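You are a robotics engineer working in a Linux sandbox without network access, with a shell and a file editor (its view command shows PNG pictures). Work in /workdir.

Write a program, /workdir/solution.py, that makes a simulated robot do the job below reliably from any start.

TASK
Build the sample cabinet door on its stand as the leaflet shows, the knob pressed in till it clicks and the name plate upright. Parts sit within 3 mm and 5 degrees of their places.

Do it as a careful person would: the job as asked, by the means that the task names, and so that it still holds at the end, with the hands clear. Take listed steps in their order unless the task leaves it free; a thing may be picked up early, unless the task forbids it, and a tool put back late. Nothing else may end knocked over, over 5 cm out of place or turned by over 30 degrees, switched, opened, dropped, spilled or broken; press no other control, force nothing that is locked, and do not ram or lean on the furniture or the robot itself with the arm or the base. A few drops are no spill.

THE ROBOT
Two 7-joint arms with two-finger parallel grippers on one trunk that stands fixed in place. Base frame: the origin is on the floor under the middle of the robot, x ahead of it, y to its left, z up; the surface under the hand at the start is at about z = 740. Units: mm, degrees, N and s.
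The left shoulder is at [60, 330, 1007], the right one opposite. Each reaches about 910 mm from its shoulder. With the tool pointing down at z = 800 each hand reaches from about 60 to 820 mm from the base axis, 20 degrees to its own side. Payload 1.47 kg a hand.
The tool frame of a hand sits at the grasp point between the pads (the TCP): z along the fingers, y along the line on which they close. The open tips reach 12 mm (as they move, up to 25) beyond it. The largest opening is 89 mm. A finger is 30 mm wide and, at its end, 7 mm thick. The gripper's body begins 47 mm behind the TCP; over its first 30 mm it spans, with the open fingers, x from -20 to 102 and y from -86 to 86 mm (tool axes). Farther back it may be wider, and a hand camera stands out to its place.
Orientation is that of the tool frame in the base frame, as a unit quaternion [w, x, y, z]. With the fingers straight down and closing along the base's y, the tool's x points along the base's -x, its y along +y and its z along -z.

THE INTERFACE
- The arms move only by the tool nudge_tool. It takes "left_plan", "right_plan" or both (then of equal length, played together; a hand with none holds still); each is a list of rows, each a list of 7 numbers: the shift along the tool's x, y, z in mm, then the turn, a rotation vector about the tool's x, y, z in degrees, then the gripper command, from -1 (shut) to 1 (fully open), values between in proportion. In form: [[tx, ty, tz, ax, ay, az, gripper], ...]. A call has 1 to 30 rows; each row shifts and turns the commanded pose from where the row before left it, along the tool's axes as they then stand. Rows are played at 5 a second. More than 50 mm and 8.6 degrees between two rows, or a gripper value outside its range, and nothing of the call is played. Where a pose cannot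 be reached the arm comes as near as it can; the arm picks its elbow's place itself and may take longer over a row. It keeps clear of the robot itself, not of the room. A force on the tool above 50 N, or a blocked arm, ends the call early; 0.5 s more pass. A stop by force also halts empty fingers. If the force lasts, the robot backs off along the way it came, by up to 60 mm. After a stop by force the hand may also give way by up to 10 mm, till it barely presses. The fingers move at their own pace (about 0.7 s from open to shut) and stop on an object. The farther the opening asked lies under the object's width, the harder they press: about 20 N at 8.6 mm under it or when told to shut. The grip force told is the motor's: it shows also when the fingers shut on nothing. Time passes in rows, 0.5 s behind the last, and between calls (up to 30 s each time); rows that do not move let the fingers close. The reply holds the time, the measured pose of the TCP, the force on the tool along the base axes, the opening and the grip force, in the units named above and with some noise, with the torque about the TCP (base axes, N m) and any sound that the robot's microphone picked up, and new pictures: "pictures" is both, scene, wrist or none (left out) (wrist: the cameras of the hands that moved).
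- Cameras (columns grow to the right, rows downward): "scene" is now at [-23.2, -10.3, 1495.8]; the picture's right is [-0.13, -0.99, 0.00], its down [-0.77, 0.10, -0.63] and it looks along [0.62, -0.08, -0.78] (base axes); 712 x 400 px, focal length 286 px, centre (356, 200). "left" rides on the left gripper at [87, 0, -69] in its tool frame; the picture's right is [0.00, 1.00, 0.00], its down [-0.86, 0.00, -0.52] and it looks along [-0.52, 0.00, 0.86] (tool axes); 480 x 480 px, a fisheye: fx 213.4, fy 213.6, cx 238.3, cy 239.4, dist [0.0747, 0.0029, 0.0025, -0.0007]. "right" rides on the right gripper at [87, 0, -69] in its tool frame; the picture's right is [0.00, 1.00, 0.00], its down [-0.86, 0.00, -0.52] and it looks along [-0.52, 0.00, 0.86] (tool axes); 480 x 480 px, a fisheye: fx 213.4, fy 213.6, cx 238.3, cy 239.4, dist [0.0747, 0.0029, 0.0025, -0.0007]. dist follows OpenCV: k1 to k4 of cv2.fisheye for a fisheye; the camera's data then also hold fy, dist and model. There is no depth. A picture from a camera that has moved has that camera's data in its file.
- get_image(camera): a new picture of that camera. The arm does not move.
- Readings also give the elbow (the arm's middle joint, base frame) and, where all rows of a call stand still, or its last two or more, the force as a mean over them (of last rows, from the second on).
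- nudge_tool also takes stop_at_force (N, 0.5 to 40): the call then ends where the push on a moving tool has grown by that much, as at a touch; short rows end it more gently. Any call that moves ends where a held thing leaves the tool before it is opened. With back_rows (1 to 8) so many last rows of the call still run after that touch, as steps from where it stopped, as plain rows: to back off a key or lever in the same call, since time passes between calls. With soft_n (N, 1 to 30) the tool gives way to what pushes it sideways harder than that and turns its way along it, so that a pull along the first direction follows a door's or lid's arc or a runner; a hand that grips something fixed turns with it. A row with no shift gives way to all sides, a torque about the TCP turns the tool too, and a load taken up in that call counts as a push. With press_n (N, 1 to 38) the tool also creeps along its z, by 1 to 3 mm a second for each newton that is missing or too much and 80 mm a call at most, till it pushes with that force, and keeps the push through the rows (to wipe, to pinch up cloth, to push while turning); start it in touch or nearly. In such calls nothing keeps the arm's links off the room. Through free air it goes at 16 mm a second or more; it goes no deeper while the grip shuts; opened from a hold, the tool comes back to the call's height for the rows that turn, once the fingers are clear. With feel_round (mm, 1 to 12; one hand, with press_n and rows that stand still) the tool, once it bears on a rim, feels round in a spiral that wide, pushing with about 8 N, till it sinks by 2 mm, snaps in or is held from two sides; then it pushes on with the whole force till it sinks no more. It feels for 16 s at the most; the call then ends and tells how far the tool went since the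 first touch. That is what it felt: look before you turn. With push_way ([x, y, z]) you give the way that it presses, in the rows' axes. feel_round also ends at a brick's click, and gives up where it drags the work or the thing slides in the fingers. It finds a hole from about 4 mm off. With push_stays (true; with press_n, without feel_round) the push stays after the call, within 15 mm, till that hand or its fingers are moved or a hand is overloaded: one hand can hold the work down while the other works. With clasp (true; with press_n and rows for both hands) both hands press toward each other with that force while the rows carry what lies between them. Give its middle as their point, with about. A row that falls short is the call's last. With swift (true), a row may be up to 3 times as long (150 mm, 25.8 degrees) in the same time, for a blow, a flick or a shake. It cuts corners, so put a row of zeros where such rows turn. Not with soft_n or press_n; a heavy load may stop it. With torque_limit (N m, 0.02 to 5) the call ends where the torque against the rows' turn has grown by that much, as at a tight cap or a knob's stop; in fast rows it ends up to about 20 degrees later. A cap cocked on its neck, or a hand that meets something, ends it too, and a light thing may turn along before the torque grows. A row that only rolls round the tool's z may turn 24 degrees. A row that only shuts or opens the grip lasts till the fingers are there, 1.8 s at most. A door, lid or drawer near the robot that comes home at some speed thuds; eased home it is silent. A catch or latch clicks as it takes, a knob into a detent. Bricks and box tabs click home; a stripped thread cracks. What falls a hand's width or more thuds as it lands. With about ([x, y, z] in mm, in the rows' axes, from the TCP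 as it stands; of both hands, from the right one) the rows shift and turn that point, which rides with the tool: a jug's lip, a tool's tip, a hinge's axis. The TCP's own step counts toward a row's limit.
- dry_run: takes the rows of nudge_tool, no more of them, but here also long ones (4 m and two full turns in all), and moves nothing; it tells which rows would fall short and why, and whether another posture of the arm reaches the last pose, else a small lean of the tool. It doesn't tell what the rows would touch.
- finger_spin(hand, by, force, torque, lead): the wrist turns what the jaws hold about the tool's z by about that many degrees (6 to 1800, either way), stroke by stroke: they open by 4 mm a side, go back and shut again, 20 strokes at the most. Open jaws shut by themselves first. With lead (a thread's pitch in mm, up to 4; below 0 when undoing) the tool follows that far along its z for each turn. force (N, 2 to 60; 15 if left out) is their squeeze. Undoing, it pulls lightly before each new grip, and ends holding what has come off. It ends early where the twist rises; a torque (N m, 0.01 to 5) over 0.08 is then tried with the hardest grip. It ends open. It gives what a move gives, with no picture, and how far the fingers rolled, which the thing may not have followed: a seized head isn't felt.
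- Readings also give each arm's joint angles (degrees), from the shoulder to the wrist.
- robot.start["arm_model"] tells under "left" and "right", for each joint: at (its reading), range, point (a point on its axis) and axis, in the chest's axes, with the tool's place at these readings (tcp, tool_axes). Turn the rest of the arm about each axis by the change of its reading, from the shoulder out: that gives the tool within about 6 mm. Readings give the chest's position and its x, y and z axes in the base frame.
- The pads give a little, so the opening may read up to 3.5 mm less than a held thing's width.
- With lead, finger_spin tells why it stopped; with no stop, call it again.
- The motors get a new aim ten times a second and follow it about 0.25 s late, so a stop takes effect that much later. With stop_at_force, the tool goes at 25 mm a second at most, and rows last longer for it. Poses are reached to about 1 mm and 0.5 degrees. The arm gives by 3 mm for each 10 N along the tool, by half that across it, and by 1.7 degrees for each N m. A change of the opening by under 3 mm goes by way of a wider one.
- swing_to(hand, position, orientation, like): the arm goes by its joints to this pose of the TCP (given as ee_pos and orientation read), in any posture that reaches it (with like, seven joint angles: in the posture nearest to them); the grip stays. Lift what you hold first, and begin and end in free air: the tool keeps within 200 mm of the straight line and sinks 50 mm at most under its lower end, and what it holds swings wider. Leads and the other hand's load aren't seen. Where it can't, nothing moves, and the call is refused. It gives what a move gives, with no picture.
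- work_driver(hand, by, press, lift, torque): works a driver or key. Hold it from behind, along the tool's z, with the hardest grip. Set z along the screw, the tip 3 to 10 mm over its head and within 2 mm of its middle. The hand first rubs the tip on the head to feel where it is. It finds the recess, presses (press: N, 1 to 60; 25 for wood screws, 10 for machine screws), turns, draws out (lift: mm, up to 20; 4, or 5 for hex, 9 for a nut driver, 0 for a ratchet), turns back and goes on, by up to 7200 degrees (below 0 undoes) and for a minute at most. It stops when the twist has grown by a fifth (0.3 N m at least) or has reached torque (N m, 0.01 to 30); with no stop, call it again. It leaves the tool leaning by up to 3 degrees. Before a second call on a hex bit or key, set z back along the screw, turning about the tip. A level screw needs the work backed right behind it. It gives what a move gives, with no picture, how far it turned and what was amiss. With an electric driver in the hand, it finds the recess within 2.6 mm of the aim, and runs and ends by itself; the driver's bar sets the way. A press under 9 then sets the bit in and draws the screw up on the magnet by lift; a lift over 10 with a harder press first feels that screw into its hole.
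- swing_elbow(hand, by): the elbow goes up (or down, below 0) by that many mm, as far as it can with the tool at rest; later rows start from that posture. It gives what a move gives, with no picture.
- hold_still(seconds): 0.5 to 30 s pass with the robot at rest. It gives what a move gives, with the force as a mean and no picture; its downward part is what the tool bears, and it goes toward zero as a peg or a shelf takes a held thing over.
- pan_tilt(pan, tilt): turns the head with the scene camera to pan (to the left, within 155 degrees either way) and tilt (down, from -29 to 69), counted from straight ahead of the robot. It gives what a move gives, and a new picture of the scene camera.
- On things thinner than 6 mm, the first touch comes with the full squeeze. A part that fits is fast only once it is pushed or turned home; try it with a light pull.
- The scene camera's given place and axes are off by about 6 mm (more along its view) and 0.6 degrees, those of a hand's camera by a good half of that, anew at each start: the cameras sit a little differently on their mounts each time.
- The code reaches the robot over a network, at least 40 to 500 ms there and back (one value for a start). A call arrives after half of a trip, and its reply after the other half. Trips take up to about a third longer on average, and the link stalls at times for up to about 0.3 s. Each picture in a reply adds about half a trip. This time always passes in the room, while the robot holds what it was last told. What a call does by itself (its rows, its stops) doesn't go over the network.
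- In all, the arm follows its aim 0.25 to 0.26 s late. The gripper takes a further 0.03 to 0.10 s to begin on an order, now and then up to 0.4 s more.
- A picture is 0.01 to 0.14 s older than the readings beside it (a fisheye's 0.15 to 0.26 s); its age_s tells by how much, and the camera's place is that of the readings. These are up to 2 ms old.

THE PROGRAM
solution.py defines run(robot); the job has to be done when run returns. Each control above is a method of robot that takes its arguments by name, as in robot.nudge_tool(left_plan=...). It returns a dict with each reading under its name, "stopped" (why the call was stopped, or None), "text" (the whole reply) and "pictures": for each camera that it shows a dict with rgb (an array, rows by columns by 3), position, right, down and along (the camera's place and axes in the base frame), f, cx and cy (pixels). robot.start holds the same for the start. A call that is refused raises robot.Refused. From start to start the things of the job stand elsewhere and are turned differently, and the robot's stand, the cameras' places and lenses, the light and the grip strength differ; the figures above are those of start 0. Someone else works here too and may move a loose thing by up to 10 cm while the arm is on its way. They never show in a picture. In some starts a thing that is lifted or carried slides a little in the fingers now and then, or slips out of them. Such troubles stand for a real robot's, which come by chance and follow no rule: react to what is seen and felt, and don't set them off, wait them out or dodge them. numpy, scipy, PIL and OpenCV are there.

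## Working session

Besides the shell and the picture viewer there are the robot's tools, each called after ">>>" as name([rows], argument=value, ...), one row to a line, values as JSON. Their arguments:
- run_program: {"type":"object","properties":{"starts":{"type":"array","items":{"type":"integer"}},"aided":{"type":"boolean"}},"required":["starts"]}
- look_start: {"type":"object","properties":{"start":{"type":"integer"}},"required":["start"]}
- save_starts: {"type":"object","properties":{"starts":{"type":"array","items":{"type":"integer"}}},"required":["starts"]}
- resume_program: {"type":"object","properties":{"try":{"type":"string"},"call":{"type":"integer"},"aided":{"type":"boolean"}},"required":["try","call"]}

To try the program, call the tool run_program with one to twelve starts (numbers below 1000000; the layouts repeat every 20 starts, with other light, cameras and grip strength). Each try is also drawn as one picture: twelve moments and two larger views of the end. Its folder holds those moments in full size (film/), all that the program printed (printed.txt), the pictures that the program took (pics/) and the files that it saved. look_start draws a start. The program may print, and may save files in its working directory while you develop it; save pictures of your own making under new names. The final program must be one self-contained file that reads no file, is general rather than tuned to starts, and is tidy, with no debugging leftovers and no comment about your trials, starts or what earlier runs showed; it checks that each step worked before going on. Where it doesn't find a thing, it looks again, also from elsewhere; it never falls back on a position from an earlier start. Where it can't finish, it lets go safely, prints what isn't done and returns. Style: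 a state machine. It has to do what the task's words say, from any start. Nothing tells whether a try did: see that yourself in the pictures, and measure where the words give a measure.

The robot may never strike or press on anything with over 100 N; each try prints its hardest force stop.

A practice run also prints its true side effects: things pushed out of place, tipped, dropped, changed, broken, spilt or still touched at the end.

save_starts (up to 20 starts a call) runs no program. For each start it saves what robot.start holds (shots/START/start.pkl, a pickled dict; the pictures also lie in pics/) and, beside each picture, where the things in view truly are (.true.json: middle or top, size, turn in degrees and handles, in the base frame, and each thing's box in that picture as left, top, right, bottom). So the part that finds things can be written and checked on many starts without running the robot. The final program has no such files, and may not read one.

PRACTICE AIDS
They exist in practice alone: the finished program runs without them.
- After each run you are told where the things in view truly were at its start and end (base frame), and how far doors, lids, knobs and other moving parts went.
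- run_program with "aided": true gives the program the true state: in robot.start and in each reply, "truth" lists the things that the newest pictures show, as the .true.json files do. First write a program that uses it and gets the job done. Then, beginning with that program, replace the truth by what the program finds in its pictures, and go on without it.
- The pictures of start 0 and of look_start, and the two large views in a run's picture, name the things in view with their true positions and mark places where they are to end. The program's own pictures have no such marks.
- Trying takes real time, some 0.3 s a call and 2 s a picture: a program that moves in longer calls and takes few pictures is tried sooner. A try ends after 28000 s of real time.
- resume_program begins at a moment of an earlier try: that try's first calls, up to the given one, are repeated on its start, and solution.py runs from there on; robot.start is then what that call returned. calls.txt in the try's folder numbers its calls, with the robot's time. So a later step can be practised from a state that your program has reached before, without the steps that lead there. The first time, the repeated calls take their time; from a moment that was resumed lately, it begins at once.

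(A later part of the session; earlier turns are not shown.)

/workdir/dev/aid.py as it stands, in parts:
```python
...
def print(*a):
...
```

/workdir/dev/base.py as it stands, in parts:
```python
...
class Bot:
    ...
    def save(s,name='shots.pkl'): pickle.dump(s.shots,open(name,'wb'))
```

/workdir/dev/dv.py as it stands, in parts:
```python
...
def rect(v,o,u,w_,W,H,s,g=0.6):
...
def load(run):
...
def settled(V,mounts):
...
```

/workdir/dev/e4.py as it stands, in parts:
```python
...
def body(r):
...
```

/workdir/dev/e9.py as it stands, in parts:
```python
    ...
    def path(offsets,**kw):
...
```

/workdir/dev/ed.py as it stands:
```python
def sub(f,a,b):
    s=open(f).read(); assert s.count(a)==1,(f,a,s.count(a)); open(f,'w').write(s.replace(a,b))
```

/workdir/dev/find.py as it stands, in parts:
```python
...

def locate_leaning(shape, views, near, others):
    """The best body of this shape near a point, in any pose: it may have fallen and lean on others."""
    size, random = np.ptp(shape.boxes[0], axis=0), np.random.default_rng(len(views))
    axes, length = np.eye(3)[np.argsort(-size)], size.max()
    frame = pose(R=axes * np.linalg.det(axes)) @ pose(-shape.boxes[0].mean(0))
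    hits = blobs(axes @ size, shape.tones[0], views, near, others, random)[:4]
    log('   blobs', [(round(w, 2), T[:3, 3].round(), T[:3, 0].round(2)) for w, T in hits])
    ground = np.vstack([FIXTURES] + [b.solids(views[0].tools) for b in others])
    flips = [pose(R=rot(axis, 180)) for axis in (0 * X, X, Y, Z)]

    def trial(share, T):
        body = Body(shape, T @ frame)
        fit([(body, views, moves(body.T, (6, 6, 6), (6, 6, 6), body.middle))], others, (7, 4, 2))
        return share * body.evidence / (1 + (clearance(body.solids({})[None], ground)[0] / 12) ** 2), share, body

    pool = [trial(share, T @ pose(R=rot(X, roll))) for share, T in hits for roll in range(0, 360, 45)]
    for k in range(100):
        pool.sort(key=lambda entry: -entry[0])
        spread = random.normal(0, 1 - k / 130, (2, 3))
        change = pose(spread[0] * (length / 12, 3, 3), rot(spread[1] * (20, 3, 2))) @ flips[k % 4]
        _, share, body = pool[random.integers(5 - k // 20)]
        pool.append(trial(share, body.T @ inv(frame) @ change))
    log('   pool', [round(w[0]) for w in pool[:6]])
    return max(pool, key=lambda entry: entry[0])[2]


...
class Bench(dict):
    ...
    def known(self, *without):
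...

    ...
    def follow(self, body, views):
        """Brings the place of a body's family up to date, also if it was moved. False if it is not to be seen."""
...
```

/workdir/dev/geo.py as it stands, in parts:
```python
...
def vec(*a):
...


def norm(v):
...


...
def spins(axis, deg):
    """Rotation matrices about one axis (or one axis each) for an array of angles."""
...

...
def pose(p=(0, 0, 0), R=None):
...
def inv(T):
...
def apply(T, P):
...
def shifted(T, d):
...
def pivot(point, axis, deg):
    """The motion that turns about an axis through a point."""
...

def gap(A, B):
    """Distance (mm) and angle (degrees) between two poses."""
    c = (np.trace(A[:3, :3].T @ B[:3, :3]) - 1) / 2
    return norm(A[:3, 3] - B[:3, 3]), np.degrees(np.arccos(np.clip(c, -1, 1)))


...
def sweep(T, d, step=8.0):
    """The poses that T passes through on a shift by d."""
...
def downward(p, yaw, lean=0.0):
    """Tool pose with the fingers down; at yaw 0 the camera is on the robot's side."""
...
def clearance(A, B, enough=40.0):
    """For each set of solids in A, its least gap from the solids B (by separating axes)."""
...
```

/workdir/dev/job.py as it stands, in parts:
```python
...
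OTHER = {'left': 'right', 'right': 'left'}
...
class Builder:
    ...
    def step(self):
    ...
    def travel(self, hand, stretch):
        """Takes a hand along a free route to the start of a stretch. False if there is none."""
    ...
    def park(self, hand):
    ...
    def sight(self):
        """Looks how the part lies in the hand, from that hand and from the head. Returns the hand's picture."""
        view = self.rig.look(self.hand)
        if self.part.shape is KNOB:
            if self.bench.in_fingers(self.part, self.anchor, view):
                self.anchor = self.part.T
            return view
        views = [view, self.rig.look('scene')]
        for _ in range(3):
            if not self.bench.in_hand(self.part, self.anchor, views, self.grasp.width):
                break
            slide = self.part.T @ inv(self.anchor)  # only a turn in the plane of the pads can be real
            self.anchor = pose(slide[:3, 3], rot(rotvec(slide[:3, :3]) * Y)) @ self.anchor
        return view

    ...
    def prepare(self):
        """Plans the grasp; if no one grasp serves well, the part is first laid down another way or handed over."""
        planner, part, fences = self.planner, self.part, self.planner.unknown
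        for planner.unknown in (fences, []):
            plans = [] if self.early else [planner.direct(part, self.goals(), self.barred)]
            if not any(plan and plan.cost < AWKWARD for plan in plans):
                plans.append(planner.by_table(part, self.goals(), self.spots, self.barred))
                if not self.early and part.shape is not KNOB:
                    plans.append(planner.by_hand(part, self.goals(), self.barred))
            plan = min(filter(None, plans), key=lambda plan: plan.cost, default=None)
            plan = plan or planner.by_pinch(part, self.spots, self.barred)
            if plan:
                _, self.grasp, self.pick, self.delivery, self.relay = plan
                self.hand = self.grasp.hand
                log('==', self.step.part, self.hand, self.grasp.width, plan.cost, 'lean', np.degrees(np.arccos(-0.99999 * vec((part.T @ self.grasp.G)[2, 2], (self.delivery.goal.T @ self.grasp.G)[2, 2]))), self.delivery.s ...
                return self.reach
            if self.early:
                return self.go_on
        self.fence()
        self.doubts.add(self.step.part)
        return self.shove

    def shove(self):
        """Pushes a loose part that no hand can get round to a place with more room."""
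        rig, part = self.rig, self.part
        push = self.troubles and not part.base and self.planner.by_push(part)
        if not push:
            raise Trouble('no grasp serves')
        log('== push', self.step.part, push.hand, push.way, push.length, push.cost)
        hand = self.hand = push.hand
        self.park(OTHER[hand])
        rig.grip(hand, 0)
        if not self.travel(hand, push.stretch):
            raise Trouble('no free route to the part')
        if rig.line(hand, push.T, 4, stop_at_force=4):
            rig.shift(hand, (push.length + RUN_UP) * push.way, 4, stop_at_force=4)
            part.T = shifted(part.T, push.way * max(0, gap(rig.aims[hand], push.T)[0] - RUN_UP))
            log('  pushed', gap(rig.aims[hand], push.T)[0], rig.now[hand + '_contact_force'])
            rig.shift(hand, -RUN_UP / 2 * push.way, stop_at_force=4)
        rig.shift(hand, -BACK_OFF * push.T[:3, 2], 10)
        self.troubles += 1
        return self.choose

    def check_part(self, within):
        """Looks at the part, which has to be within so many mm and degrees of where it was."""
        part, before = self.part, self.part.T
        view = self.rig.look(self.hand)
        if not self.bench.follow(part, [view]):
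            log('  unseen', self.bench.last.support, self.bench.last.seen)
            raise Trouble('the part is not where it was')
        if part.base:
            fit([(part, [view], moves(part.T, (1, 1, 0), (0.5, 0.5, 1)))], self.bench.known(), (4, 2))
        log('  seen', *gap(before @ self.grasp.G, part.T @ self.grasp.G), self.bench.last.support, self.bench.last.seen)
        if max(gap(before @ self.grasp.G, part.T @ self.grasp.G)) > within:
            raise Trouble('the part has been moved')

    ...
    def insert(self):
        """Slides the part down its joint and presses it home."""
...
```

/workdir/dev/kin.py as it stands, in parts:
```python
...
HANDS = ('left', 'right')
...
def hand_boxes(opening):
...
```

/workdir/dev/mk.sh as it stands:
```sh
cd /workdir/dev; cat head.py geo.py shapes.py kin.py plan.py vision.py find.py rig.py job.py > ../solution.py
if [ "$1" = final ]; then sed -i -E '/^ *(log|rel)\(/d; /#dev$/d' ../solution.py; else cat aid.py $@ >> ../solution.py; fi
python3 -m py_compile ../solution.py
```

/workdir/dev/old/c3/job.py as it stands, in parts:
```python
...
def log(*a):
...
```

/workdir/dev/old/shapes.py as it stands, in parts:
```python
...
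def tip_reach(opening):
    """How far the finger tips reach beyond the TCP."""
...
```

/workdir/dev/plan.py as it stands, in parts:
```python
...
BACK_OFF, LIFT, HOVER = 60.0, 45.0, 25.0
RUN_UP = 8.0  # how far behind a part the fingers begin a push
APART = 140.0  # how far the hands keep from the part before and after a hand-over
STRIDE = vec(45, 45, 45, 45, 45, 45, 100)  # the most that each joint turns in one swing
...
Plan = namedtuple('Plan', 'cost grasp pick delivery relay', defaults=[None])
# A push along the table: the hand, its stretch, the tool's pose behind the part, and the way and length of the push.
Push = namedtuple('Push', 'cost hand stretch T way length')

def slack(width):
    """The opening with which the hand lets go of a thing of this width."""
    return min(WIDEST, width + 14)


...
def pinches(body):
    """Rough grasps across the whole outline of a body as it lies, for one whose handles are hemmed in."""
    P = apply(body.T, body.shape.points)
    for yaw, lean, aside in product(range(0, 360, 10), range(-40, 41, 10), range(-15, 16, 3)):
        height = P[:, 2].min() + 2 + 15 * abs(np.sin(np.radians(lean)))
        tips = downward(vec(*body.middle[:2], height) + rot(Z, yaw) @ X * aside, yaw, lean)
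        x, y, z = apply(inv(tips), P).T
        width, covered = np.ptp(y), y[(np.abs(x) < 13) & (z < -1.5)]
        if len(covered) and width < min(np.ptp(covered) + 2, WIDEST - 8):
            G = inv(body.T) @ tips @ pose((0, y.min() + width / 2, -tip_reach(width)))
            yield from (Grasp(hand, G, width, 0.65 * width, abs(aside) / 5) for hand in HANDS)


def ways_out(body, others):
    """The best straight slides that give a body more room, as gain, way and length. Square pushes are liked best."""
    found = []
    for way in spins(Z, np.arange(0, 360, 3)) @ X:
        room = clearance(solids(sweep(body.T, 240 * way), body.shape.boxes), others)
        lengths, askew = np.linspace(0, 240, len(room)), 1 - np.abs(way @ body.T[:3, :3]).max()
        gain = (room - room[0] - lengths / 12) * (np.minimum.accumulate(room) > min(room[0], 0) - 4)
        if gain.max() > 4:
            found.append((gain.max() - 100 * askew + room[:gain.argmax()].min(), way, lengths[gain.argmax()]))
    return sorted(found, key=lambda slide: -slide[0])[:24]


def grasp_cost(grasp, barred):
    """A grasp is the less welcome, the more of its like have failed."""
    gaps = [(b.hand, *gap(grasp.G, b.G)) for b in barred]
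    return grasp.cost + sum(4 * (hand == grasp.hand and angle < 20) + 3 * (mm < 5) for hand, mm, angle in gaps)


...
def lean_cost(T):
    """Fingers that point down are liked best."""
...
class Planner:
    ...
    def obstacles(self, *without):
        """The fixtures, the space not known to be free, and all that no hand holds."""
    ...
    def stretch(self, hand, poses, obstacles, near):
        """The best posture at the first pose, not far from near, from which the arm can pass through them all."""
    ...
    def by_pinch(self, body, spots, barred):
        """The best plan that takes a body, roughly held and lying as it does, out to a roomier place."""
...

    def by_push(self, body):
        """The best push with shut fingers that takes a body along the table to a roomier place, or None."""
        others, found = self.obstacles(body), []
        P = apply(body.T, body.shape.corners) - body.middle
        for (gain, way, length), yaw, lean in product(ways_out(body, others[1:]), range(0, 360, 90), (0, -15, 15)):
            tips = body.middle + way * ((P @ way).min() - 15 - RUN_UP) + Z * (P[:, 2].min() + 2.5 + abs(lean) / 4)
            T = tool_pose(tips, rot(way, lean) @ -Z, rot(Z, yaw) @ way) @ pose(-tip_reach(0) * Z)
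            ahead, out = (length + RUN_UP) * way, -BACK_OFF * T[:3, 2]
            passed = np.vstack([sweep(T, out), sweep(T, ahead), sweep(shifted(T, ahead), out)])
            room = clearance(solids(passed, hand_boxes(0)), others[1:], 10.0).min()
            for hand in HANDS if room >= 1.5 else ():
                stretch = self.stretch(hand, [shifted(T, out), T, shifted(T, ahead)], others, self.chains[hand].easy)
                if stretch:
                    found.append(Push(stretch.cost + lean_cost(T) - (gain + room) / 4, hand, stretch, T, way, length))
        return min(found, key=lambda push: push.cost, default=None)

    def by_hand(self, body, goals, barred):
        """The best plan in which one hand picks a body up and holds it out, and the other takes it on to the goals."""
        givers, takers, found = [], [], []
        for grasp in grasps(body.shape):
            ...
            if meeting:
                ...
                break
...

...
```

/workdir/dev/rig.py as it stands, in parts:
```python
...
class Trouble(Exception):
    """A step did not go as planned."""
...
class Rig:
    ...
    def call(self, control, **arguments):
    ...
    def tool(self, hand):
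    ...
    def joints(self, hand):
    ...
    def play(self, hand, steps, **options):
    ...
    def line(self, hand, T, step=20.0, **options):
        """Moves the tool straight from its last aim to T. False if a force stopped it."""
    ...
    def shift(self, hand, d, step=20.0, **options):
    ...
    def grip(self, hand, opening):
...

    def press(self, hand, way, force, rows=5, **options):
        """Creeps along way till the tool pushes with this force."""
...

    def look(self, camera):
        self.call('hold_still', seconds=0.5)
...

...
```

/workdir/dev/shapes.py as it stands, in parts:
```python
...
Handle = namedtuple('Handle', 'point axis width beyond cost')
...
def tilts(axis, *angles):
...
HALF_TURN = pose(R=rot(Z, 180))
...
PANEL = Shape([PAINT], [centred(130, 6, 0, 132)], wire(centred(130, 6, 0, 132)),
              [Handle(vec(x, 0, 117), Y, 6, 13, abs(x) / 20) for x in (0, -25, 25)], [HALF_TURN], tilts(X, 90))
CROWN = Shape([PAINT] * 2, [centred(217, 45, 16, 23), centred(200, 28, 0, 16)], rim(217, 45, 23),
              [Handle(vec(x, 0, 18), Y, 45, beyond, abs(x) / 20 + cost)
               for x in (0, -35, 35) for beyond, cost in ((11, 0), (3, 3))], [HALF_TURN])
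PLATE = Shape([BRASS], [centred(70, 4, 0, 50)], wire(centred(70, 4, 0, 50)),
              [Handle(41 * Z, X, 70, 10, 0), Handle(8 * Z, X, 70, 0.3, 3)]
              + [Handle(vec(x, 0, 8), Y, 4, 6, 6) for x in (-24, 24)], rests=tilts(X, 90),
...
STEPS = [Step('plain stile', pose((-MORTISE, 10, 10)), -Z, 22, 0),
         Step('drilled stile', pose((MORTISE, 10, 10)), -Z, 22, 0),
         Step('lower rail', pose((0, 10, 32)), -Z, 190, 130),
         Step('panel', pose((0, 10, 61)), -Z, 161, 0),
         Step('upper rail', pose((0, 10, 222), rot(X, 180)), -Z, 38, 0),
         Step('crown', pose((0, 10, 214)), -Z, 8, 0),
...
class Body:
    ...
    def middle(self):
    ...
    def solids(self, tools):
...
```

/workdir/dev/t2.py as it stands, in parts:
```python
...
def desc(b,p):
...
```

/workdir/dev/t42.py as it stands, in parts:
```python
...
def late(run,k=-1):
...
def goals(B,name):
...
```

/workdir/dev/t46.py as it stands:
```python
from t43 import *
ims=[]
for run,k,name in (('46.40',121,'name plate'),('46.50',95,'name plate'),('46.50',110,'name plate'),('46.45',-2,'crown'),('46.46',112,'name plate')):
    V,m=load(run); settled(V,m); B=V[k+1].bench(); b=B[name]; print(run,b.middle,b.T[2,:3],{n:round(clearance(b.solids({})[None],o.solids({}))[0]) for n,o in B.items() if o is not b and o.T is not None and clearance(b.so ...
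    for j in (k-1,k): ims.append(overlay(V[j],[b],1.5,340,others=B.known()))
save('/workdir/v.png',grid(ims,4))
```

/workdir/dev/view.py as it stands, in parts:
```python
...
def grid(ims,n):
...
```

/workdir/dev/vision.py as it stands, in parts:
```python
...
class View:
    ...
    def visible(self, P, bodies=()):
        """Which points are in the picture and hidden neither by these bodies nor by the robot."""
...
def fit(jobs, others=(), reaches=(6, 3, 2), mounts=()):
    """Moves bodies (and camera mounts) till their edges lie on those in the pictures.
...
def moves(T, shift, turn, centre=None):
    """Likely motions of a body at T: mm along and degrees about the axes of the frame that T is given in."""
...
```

View /workdir/v.png

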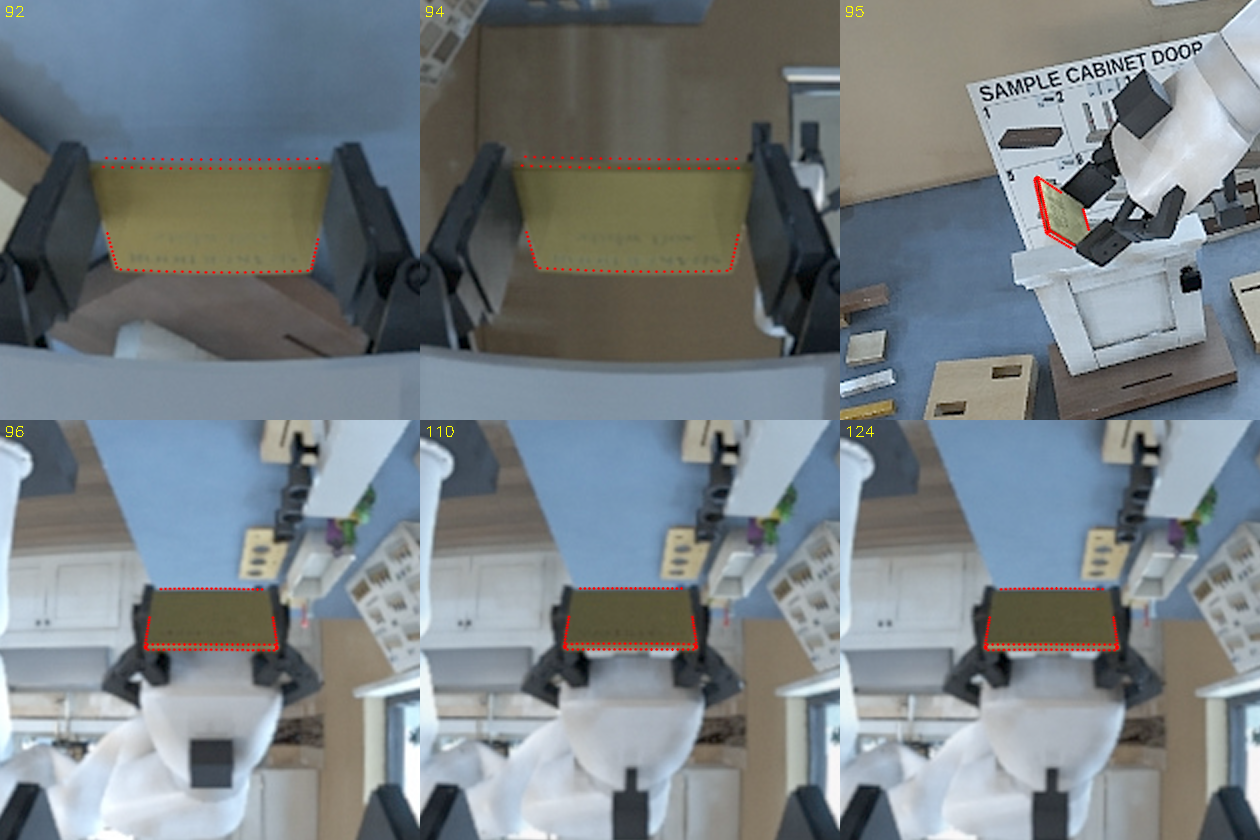

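```bash
cd /workdir/dev; export OMP_NUM_THREADS=1; sed -i "s/('46.50',110,/('46.50',120,/; s/grid(ims,4)/grid(ims,4)/" t46.py; python3 t46.py; python3 - <<'E'
from t42 import *
B,P,spots,V=late('46.41',53); B=V[54].bench(); P.bench=B; b=B['panel']
if b.T is None: b.T=V[53].bench()['panel'].T
p=P.by_push(b); print(p.cost,p.hand,p.stretch.q,p.stretch.T, V[53].raw['joints'],V[54].raw['joints'],V[54].tag)
E
```

```text
46.40 [ 522.97 -299.22  742.  ] [-0.  1.  0.] {'stand': 15, 'panel holder': 1}
46.50 [ 472.84 -297.1   769.93] [-0.02 -1.   -0.04] {'stand': 13, 'panel holder': -2}
46.50 [ 463.03 -298.49  756.09] [-0.01 -0.78  0.62] {'stand': 17, 'panel holder': 0}
46.45 [ 259.96 -112.99  756.95] [0.   0.87 0.49] {}
46.46 [ 416.61 -228.19  769.78] [ 0.01 -1.    0.01] {}
-8.548013020229362 right [ 145.12  -46.63 -115.46  111.51  -45.91   42.72  -18.  ] [[  0.35   0.93   0.09 575.85]
 [  0.9   -0.36   0.24 -84.84]
 [  0.26  -0.    -0.97 827.  ]
 [  0.     0.     0.     1.  ]] {'left': array([  19.1,  -62.2,  -21.7,  134.3,  -19.8,  105.4, -116.8]), 'right': array([ -8.7,  31.5,  39.2,  90.2, -21.2,  65.7, -44.8])} {'left': array([  19.1,  -62.2,  -21.7,  134.3,  -19.8,  105.4, -116.8]), 'right': array([ 163.6,  -55.9, -111. ,   73.2,  -51. ,   83. , -122. ])} trace/close_ups
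```

View /workdir/v.png

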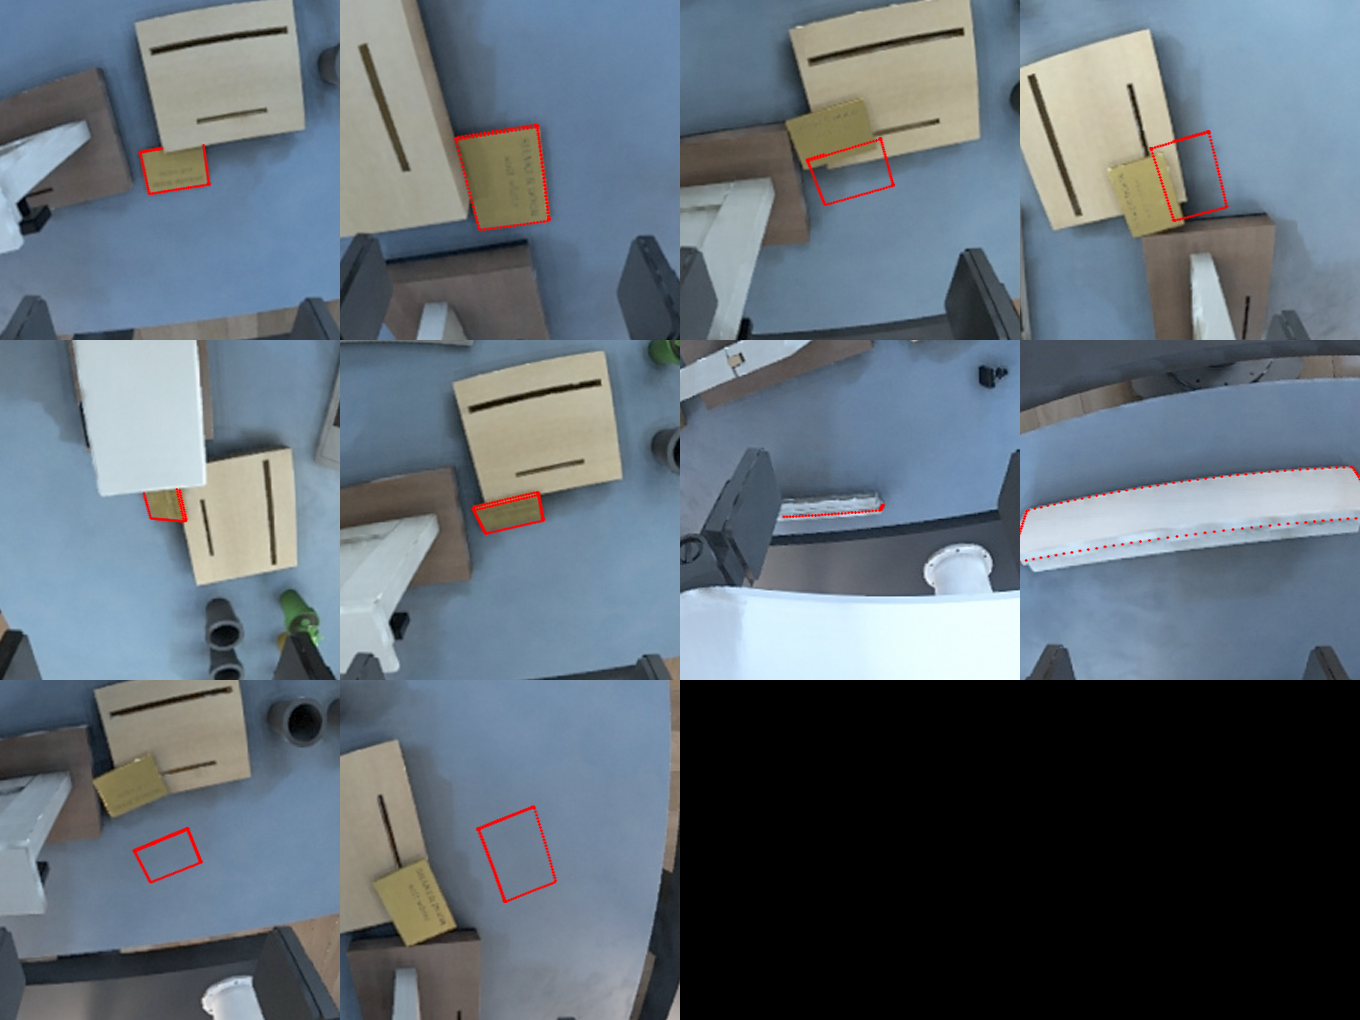

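```bash
cd /workdir/dev; export OMP_NUM_THREADS=1; cat > /tmp/p4.py <<'E'
import sys; sys.path.insert(0,'/workdir/dev')
from ed import sub
def between(f,a,b,new):
    s=open(f).read(); i=s.index(a); j=s.index(b,i); open(f,'w').write(s[:i]+new+s[j:])
between('plan.py',"    def by_push(self, body):","    def by_hand(self",'''    def by_drag(self, body):
        """The best drag, with shut fingers pressed on its middle, that takes a body to a roomier place, or None."""
        others, found = self.obstacles(body), []
        tops = others[:, 0, 2] + (np.abs(others[:, 1:4, 2]) * others[:, 4]).sum(1)
        walls = others[tops > body.middle[2] + 1]
        for (gain, d), yaw, lean in product(ways_out(body, walls), range(0, 360, 45), (0, -20, 20)):
            T = downward(body.middle, heading(body.T) + yaw, lean) @ pose((15 * np.sign(lean), 0, -tip_reach(0)))
            out = -BACK_OFF * T[:3, 2]
            passed = np.vstack([sweep(T, out), sweep(T, d), sweep(shifted(T, d), out)])
            room = clearance(solids(passed, hand_boxes(0)), walls, 10.0).min()
            for hand in HANDS if room >= 1.5 else ():
                stretch = self.stretch(hand, [shifted(T, out), T, shifted(T, d)], others, self.chains[hand].easy)
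                if stretch:
                    found.append(Drag(stretch.cost + lean_cost(T) - (gain + room) / 4, hand, stretch, T, d))
        return min(found, key=lambda drag: drag.cost, default=None)

''')
between('plan.py',"def ways_out(","def grasp_cost",'''def ways_out(body, walls):
    """The best straight slides that give a body more room between these walls, as gain and shift."""
    found = []
    for way in spins(Z, np.arange(0, 360, 3)) @ X:
        room = clearance(solids(sweep(body.T, 240 * way), body.shape.boxes), walls, 50.0)
        lengths = np.linspace(0, 240, len(room))
        gain = (room - room[0] - lengths / 12) * (np.minimum.accumulate(room) > min(room[0], 0) - 4)
        if gain.max() > 4:
            found.append((gain.max() + room[:gain.argmax()].min(), way * lengths[gain.argmax()]))
    return sorted(found, key=lambda slide: -slide[0])[:12]


''')
between('plan.py',"# A push along the table:","\n\ndef slack","""# A drag along the table: the hand, its stretch, the tool's pose on the part, and the shift from there.
Drag = namedtuple('Drag', 'cost hand stretch T shift')
""")
sub('plan.py',"RUN_UP = 8.0  # how far behind a part the fingers begin a push\n","")
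sub('plan.py',"product(range(0, 360, 10), range(-40, 41, 10), range(-15, 16, 3))","product(heading(body.T) + np.arange(0, 360, 10), range(-40, 41, 10), range(-15, 16, 3))")
sub('geo.py','''def gap(A, B):''','''def heading(T):
    """The direction, seen from above, of the most nearly level axis of a pose."""
    x, y, _ = T[:3, np.abs(T[2, :3]).argmin()]
    return np.degrees(np.arctan2(y, x))


def gap(A, B):''')
sub('job.py',"        return self.shove\n","        return self.drag_out\n")
between('job.py',"    def shove(self):","    def check_part",'''    def drag_out(self):
        """Drags a loose part that no hand can get round to a place with more room."""
        rig, part = self.rig, self.part
        drag = self.troubles and not part.base and self.planner.by_drag(part)
        if not drag:
            raise Trouble('no grasp serves')
        log('== drag', self.step.part, drag.hand, drag.shift, drag.cost, part.middle, part.T[2, :3], drag.T[2, 2])
        hand = self.hand = drag.hand
        self.park(OTHER[hand])
        rig.grip(hand, 0)
        if not self.travel(hand, drag.stretch):
            raise Trouble('no free route to the part')
        rig.line(hand, drag.T, 2, stop_at_force=2)
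        rig.press(hand, -Z, 3)
        log('  on it', (rig.tool(hand) - drag.T)[:3, 3], rig.now[hand + '_contact_force'])
        rig.press(hand, -Z, 3, rows=30, across=drag.shift)
        log('  dragged', (rig.tool(hand) - drag.T)[:3, 3], rig.now[hand + '_contact_force'])
        rig.shift(hand, -BACK_OFF * drag.T[:3, 2], 10)
        part.T = shifted(part.T, drag.shift)
        self.troubles += 1
        return self.choose

''')
sub('job.py','''        view = self.rig.look(self.hand)
        if not self.bench.follow(part, [view]):
            log('  unseen',''','''        view = self.rig.look(self.hand)
        if self.giver:
            fit([(part, [view], moves(part.T, (1, 1, 1), (0.7, 0.7, 0.7), part.middle))], self.bench.known(), (5, 3, 2))
        elif not self.bench.follow(part, [view]):
            log('  unseen',''')
between('rig.py',"    def press(self","    def look",'''    def press(self, hand, way, force, rows=5, across=np.zeros(3), **options):
        """Creeps along way till the tool pushes with this force, and keeps that up during a shift across."""
        R = self.tool(hand)[:3, :3].T
        steps = [np.r_[R @ across / rows, 0, 0, 0]] * rows
        self.play(hand, steps, press_n=force, push_way=(R @ way).tolist(), **options)
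        self.aims[hand] = self.tool(hand)

''')
sub('shapes.py','''              [Handle(vec(x, 0, 117), Y, 6, 13, abs(x) / 20) for x in (0, -25, 25)], [HALF_TURN], tilts(X, 90))
''','''              [Handle(vec(x, 0, z), Y, 6, 13, abs(x) / 20) for x in (0, -25, 25, -55, 55) for z in (117, 15)],
              [pivot(66 * Z, axis, 180) for axis in (Z, X, Y)], tilts(X, 90))
''')
sub('shapes.py','''for beyond, cost in ((11, 0), (3, 3))], [HALF_TURN])
''','''for beyond, cost in ((11, 0), (3, 3))]
              + [Handle(vec(x, 0, 11.5), Z, 23, 0, 5) for x in (-60, 60)], [HALF_TURN])
''')
E
python3 /tmp/p4.py; cat > t47.py <<'E'
from t42 import *
T=downward((0,0,0),0,20)@pose((15,0,-tip_reach(0))); print([apply(T,vec(x,0,tip_reach(0))) for x in (-15,15)])
for run,k,name in (('46.40',121,'name plate'),('46.50',95,'name plate'),('46.50',120,'name plate'),('46.45',-2,'crown'),('46.46',112,'name plate'),('43.121',66,'upper rail')):
    B,P,spots,V=late(run,k); b=B[name]; G=goals(B,name); out=[run,str(b.middle.round())]
    for n in range(2):
        t=time.time(); q=P.by_hand(b,G,[]); out.append('hand %s'%(q and desc(b,q)))
        if q: break
        q=P.by_pinch(b,spots,[]); out.append('pinch %s'%(q and desc(b,q)))
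        p=P.by_drag(b); out.append('drag %s %.0fs'%(p and (p.hand,p.shift.round(),round(p.T[2,2],2)),time.time()-t))
        if not p: break
        b.T=shifted(b.T,p.shift)
    print(' | '.join(out),flush=True)
E
python3 t47.py
```

```text
[array([0., 0., 0.]), array([-28.19,   0.  , -10.26])]
46.40 | [ 523. -299.  742.] | hand None | pinch None | drag ('right', array([-54., -31.,   0.]), np.float64(-0.94)) 3s | hand r70/86 23.0 l0/55
46.50 | [ 514. -286.  770.] | hand None | pinch None | drag ('right', array([  8., -54.,   0.]), np.float64(-0.94)) 4s | hand None | pinch None | drag None 2s
46.50 | [ 463. -298.  756.] | hand None | pinch None | drag ('right', array([-52., -34.,   0.]), np.float64(-0.94)) 5s | hand None | pinch None | drag None 4s
46.45 | [ 260. -113.  757.] | hand l23/39 15.0 l29/45
46.46 | [ 513. -197.  770.] | hand None | pinch None | drag ('right', array([ -8., -54.,   0.]), np.float64(-0.94)) 3s | hand None | pinch r70/89 9.5 l10/10 | drag None 2s
43.121 | [438. 128. 750.] | hand None | pinch None | drag ('left', array([ -36., -229.,    0.]), np.float64(-1.0)) 7s | hand r38/54 12.2 l0/49
```

```bash
cd /workdir/dev; export OMP_NUM_THREADS=1; cat > /tmp/p5.py <<'E'
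import sys; sys.path.insert(0,'/workdir/dev')
from ed import sub
sub('plan.py',"pose((15 * np.sign(lean), 0,","pose((-15 * np.sign(lean), 0,")
sub('find.py','''def locate_leaning(shape''','''def levelled(body, ground):
    """A body, set level and flush if it all but lies so on one of these solids."""
    up = body.T[:3, np.abs(body.T[2, :3]).argmax()]
    T = pivot(body.middle, np.cross(up, Z), np.degrees(up[2])) @ body.T
    foot = vec(*body.middle[:2], apply(T, body.shape.corners)[:, 2].min())
    for s in ground if abs(up[2]) > 0.997 else ():
        x, y, z = np.abs(s[1:4] @ (foot - s[0])) - s[4]
        if max(x, y) < 0 and abs(z) < 3:
            body.T = shifted(T, -z * Z)
    return body


def locate_leaning(shape''')
sub('find.py',"    return max(pool, key=lambda entry: entry[0])[2]\n","    return levelled(max(pool, key=lambda entry: entry[0])[2], ground)\n")
sub('rig.py',"""            self.aims[hand] = self.tool(hand)
            raise Trouble(f'the {hand} arm was""","""            log('  SHORT', *gap(self.tool(hand), T), self.joints(hand), q, T[:3, 3], self.now['text'][:500])
            self.aims[hand] = self.tool(hand)
            raise Trouble(f'the {hand} arm was""")
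E
python3 /tmp/p5.py; sed -i 's/G=goals(B,name); out/G=goals(B,name); levelled(b,P.obstacles(b)); out/' t47.py; sed -i "s/(('46.40',121,'name plate'),\(.*\),('46.45',-2,'crown'),\(.*\),('43.121',66,'upper rail'))/(('46.40',121,'name plate'),\1,\2)/" t47.py; python3 t47.py; cat > e16.py <<'E'


def drive(b, state):
    while state.__name__ not in ('choose', 'go_on', 'give_up') or b.part.hand:
        try: state = state()
        except Trouble as t:
            print('trouble', t); b.troubles += 1; state = b.recover
def experiment(b):
    global ways_out
    drive(b, b.survey); rig = b.rig
    rng = np.random.default_rng(1); b.early = []
    def anyway(body, others):
        found = []
        for way in spins(Z, np.arange(0, 360, 20)) @ X:
            room = clearance(solids(sweep(body.T, 70 * way), body.shape.boxes), others)
            if room.min() > min(0, room[0] - 1) and (body.middle + 70 * way)[0] > 290: found.append((rng.uniform(0, 60) + room[-1], way * 70.0))
        return found
    ways_out = anyway; lift = b.lift
    def dropped():
        hand = b.hand; rig.shift(hand, 50 * Z, 5); rig.shift(hand, vec(-rng.uniform(15, 50), 0, 20)); b.retreat = rig.aims[hand]
        for g in (1, -1.0): rig.robot.nudge_tool(**{hand + '_plan': [[0, 0, 0, 0, 0, 0, g]] * 2})
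        rig.call('hold_still', seconds=1)
    b.todo = [STEPS[7]]; b.lift = dropped; drive(b, b.prepare); b.lift = lift
    for k in (7, 7, 7, 2, 6, 6, 5):
        b.todo = [STEPS[k]]; b.troubles = 1; part = b.part
        if part.T is None: continue
        drive(b, b.drag_out); T = part.T
        drive(b, b.examine)
        log('DRAGGED', b.step.part, part.T is not None and T is not None and vec(norm(apply(T, part.shape.middle) - part.middle), gap(T, part.T)[1]))
E
sh mk.sh e16.py
```

```text
[array([0., 0., 0.]), array([-28.19,   0.  , -10.26])]
46.40 | [ 523. -299.  742.] | hand None | pinch None | drag ('right', array([-52., -34.,   0.]), np.float64(-1.0)) 4s | hand r70/86 23.0 l0/55
46.50 | [ 514. -286.  770.] | hand None | pinch r50/76 12.2 l0/0 | drag ('right', array([ 14., -52.,   0.]), np.float64(-0.94)) 3s | hand None | pinch r70/89 9.8 l0/0 | drag None 2s
46.50 | [ 463. -298.  756.] | hand None | pinch None | drag ('right', array([-52., -34.,   0.]), np.float64(-0.94)) 5s | hand None | pinch None | drag None 4s
46.46 | [ 513. -197.  770.] | hand None | pinch r70/89 11.1 l10/10 | drag ('right', array([-19., -51.,   0.]), np.float64(-0.94)) 3s | hand None | pinch r70/89 7.8 l0/0 | drag None 2s
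```

>>> run_program(starts=[2,11], aided=true)

```text
start 2: the program ran to its end; ended at 457 s after 266 calls; force stops 0; side effects: none; picture: runs/047_start2/film.png
truly, at the start (base frame, mm): sample stand middle [498.0, -82.0, 756.0], turned -91.0 degrees; plain stile middle [578.0, 124.0, 854.0], turned -96.0 degrees; drilled stile middle [532.0, 195.0, 854.0], turned -96.0 degrees; door rail middle [362.0, -290.0, 759.0], turned -84.0 degrees; door rail middle [351.0, -45.0, 759.0], turned -75.0 degrees; door panel middle [524.0, -297.0, 814.0], turned -84.0 degrees; crown moulding middle [276.0, -142.0, 751.0], turned -92.0 degrees; name plate middle [450.0, -305.0, 773.0], turned -84.0 degrees; square knob middle [397.0, 183.0, 758.0], turned 136.0 degrees; stile holder middle [523.0, 163.0, 755.0], turned -96.0 degrees; slate strip middle [476.0, 287.0, 746.0], turned -87.0 degrees; amber strip middle [526.0, 287.0, 746.0], turned -94.0 degrees; pearl strip middle [576.0, 287.0, 746.0], turned -88.0 degrees; square stone tile middle [641.0, 287.0, 746.0], turned -96.0 degrees; black strip middle [491.0, 427.0, 746.0], turned -88.0 degrees; copper strip middle [551.0, 427.0, 746.0], turned -89.0 degrees
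truly, at the end (base frame, mm): sample stand middle [498.0, -82.0, 756.0], turned -91.0 degrees; plain stile middle [578.0, 124.0, 854.0], turned -96.0 degrees; drilled stile middle [532.0, 195.0, 854.0], turned -96.0 degrees; door rail middle [349.0, -232.0, 759.0], turned -82.0 degrees; door rail middle [351.0, -45.0, 759.0], turned -75.0 degrees; door panel middle [524.0, -297.0, 814.0], turned -84.0 degrees; crown moulding middle [276.0, -142.0, 751.0], turned -92.0 degrees; name plate middle [398.0, -293.0, 742.0], turned -85.0 degrees; square knob middle [344.0, 160.0, 753.0], turned 145.0 degrees; panel holder middle [489.0, -300.0, 754.0], turned -84.0 degrees; wick cup middle [516.0, -436.0, 769.0], turned -90.0 degrees; stile holder middle [523.0, 163.0, 755.0], turned -96.0 degrees; wick cup middle [516.0, -518.0, 769.0], turned -90.0 degrees; black strip middle [491.0, 427.0, 746.0], turned -88.0 degrees; basil pot middle [621.0, -436.0, 791.0], turned -90.0 degrees
trouble the right hand lost its load
trouble no grasp serves
trouble no grasp serves
trouble no grasp serves
trouble no grasp serves

start 11: the program ran to its end; ended at 650 s after 333 calls; force stops 0; side effects: none; picture: runs/047_start11/film.png
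truly, at the start (base frame, mm): sample stand middle [538.0, -181.0, 756.0], turned -91.0 degrees; plain stile middle [653.0, -2.0, 854.0], turned -89.0 degrees; drilled stile middle [599.0, 63.0, 854.0], turned -89.0 degrees; door rail middle [419.0, -10.0, 759.0], turned 3.0 degrees; door rail middle [418.0, -116.0, 759.0], turned -89.0 degrees; door panel middle [566.0, -411.0, 814.0], turned -90.0 degrees; crown moulding middle [328.0, -193.0, 751.0], turned -87.0 degrees; name plate middle [491.0, -410.0, 773.0], turned -90.0 degrees; square knob middle [467.0, 134.0, 750.0], turned 37.0 degrees; amber strip middle [471.0, 202.0, 746.0], turned -83.0 degrees; slate strip middle [526.0, 187.0, 746.0], turned -87.0 degrees; panel holder middle [531.0, -410.0, 754.0], turned -90.0 degrees; stile holder middle [595.0, 30.0, 755.0], turned -89.0 degrees; pearl strip middle [626.0, 187.0, 746.0], turned -88.0 degrees; black strip middle [541.0, 327.0, 746.0], turned -88.0 degrees
truly, at the end (base frame, mm): sample stand middle [538.0, -181.0, 756.0], turned -91.0 degrees; plain stile middle [653.0, -2.0, 854.0], turned -89.0 degrees; drilled stile middle [599.0, 63.0, 854.0], turned -89.0 degrees; door rail middle [417.0, 12.0, 749.0], turned 3.0 degrees; door rail middle [418.0, -116.0, 759.0], turned -89.0 degrees; door panel middle [566.0, -411.0, 814.0], turned -90.0 degrees; crown moulding middle [341.0, -250.0, 751.0], turned -86.0 degrees; name plate middle [343.0, -459.0, 742.0], turned -89.0 degrees; square knob middle [444.0, 107.0, 750.0], turned 33.0 degrees; panel holder middle [531.0, -410.0, 754.0], turned -90.0 degrees; wick cup middle [566.0, -536.0, 769.0], turned -90.0 degrees; wick cup middle [566.0, -618.0, 769.0], turned -90.0 degrees; stile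 holder middle [595.0, 30.0, 755.0], turned -89.0 degrees
trouble the right hand lost its load
trouble the part is not where it seemed to be
trouble the part is not where it seemed to be
```

```bash
cd /workdir/dev; grep -h "drag\|DRAGGED\|on it\|SHORT\|PRINT\|  !" ../runs/047_*/log.txt | cut -c1-200
```

```text
PRINT trouble the right hand lost its load
== drag name plate right [-53.6  45.    0. ] -23.17 [ 458.7 -455.7  765. ] [-0.  0. -1.] -0.94
  on it [ 7.6 -6.5 24.2] [-0.1, 0.0, 2.6]
  dragged [-48.5  37.5  -7. ] [0.1, 0.4, -0.1]
PRINT trouble the part is not where it seemed to be
DRAGGED name plate [60.5 90. ]
== drag name plate right [-53.6  45.    0. ] -22.85 [ 435.9 -457.5  742. ] [-0.  1.  0.] -1.0
  on it [0.1 0.5 2.3] [-0.6, -0.3, 3.7]
  dragged [-51.9  43.6   2. ] [0.0, 0.1, 0.2]
DRAGGED name plate [11.1  0.8]
== drag name plate right [-53.6 -45.    0. ] -26.04 [ 392.8 -416.   742. ] [0. 1. 0.] -1.0
  on it [-0.   0.1  1.9] [-1.3, -1.2, 3.8]
  dragged [-53.4 -45.3   1.9] [0.2, 1.3, 3.2]
DRAGGED name plate [4.8 0.1]
== drag lower rail right [-12.2  68.9   0. ] -23.9 [418.7 -10.4 759. ] [0. 0. 1.] -0.94
  on it [ 0.  -6.8 19. ] [-0.7, -1.0, 2.0]
  dragged [-11.9  62.7  -2.1] [0.6, 0.2, 0.2]
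PRINT trouble the part is not where it seemed to be
DRAGGED lower rail [ 48.4 179.9]
== drag knob left [-65.8 -23.9   0. ] -23.77 [466.5 134.4 749.1] [0.  1.  0.3] -1.0
  on it [ 0.3 -0.1 18.5] [-0.6, 0.2, 2.6]
  dragged [-64.9 -23.1  -0.3] [-0.2, 0.1, 0.3]
DRAGGED knob [62.3  1.9]
== drag knob left [-65.8 -23.9   0. ] -23.86 [461.7 123.6 749.1] [0.  1.  0.3] -1.0
  on it [ 0.1  0.4 18.8] [-0.4, -0.2, 2.9]
  dragged [-63.6 -23.7   6.4] [0.0, 0.6, -1.3]
DRAGGED knob [48.3  3. ]
== drag crown right [ 12.2 -68.9   0. ] -25.76 [ 328.8 -192.7  751.5] [0. 0. 1.] -1.0
  on it [ 0.5  0.2 11.4] [-1.8, -0.1, 2.9]
  dragged [ 13.  -66.3  11.5] [-0.2, 2.1, 4.3]
DRAGGED crown [11.8  0.1]
PRINT trouble the right hand lost its load
PRINT trouble no grasp serves
DRAGGED name plate [0.5 0.1]
PRINT trouble no grasp serves
DRAGGED name plate [0.2 0.1]
PRINT trouble no grasp serves
DRAGGED name plate [0.3 0.1]
== drag lower rail right [-12.2  68.9   0. ] -24.52 [ 362.8 -290.4  759. ] [0. 0. 1.] -1.0
  on it [-0.3 -0.8 19. ] [0.0, 0.2, 2.1]
  dragged [-11.9  65.9  19. ] [-0.3, -0.9, 3.7]
DRAGGED lower rail [10.5  1.6]
== drag knob left [-35.  -60.6   0. ] -22.77 [396.  183.7 758.1] [0. 0. 1.] -1.0
  on it [ 1.1  0.2 19.1] [-1.2, 0.8, 4.6]
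  dragged [-36.  -61.1  -5.9] [0.4, -0.2, 1.5]
DRAGGED knob [ 61.1 100.1]
== drag knob left [-70.   0.   0.] -25.7 [388.  177.1 749.1] [-0.   1.   0.3] -1.0
  on it [ 1.1 -0.  15. ] [0.4, 3.1, 4.6]
  dragged [-69.6  -0.6  -1.4] [0.1, 1.1, 0.0]
DRAGGED knob [30.6 30.2]
PRINT trouble no grasp serves
DRAGGED crown [0.1 0.1]
```

```bash
cd /workdir/dev; export OMP_NUM_THREADS=1; cat > t48.py <<'E'
from t42 import *
ims=[]
for run in ('46.40','46.42','46.43','46.46','46.48','46.49','46.50','47.2','47.11','43.128'):
    V,m=load(run); settled(V,m); best={}
    for k,v in enumerate(V[:-1]):
        b=v.bench()['name plate']
        if b.T is None or b.hand or (b.base and run!='43.128') or v.name=='scene': continue
        e=apply(inv(b.T),v.T[:3,3])-vec(0,0,35); q=abs(e[1])/norm(e)**2
        if v.visible(apply(b.T,vec(0,np.sign(e[1])*2.5,40)[None]))[0] and q>best.get(np.sign(e[1]),(0,))[0]: best[np.sign(e[1])]=(q,k,b.T)
    for s,(q,k,T) in best.items():
        im=rect(V[k],apply(T,vec(0,2*s,25)),-s*T[:3,0],-T[:3,2],80,60,4,1.0); cv2.putText(im,'%s %d'%(run,s),(4,230),0,0.5,(255,0,0)); ims.append(im)
save('/workdir/v.png',grid(ims,4))
V,m=load('47.2'); settled(V,m); B,P,spots,V=late('47.2',len(V)-1); b=B['name plate']; print(b.middle,b.base,b.T[2,:3]); print(P.by_drag(b))
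E
python3 t48.py
```

```text
[ 398.91 -292.14  742.  ] None [-0.  1.  0.]
Drag(cost=np.float64(-6.153150786841478), hand='right', stretch=Stretch(cost=np.float64(1.4663121316996284), q=array([  69.14,  -21.79,  -65.66,  152.49,  -30.93,   41.15, -111.  ]), T=array([[  -0.77,    0.64,    0.  ,  398.91],
       [   0.64,    0.77,   -0.  , -292.14],
       [  -0.  ,    0.  ,   -1.  ,  826.28],
       [   0.  ,    0.  ,    0.  ,    1.  ]])), T=array([[  -0.77,    0.64,    0.  ,  398.91],
       [   0.64,    0.77,   -0.  , -292.14],
       [  -0.  ,    0.  ,   -1.  ,  766.28],
       [   0.  ,    0.  ,    0.  ,    1.  ]]), shift=array([-27.74, -72.28,   0.  ]))
```

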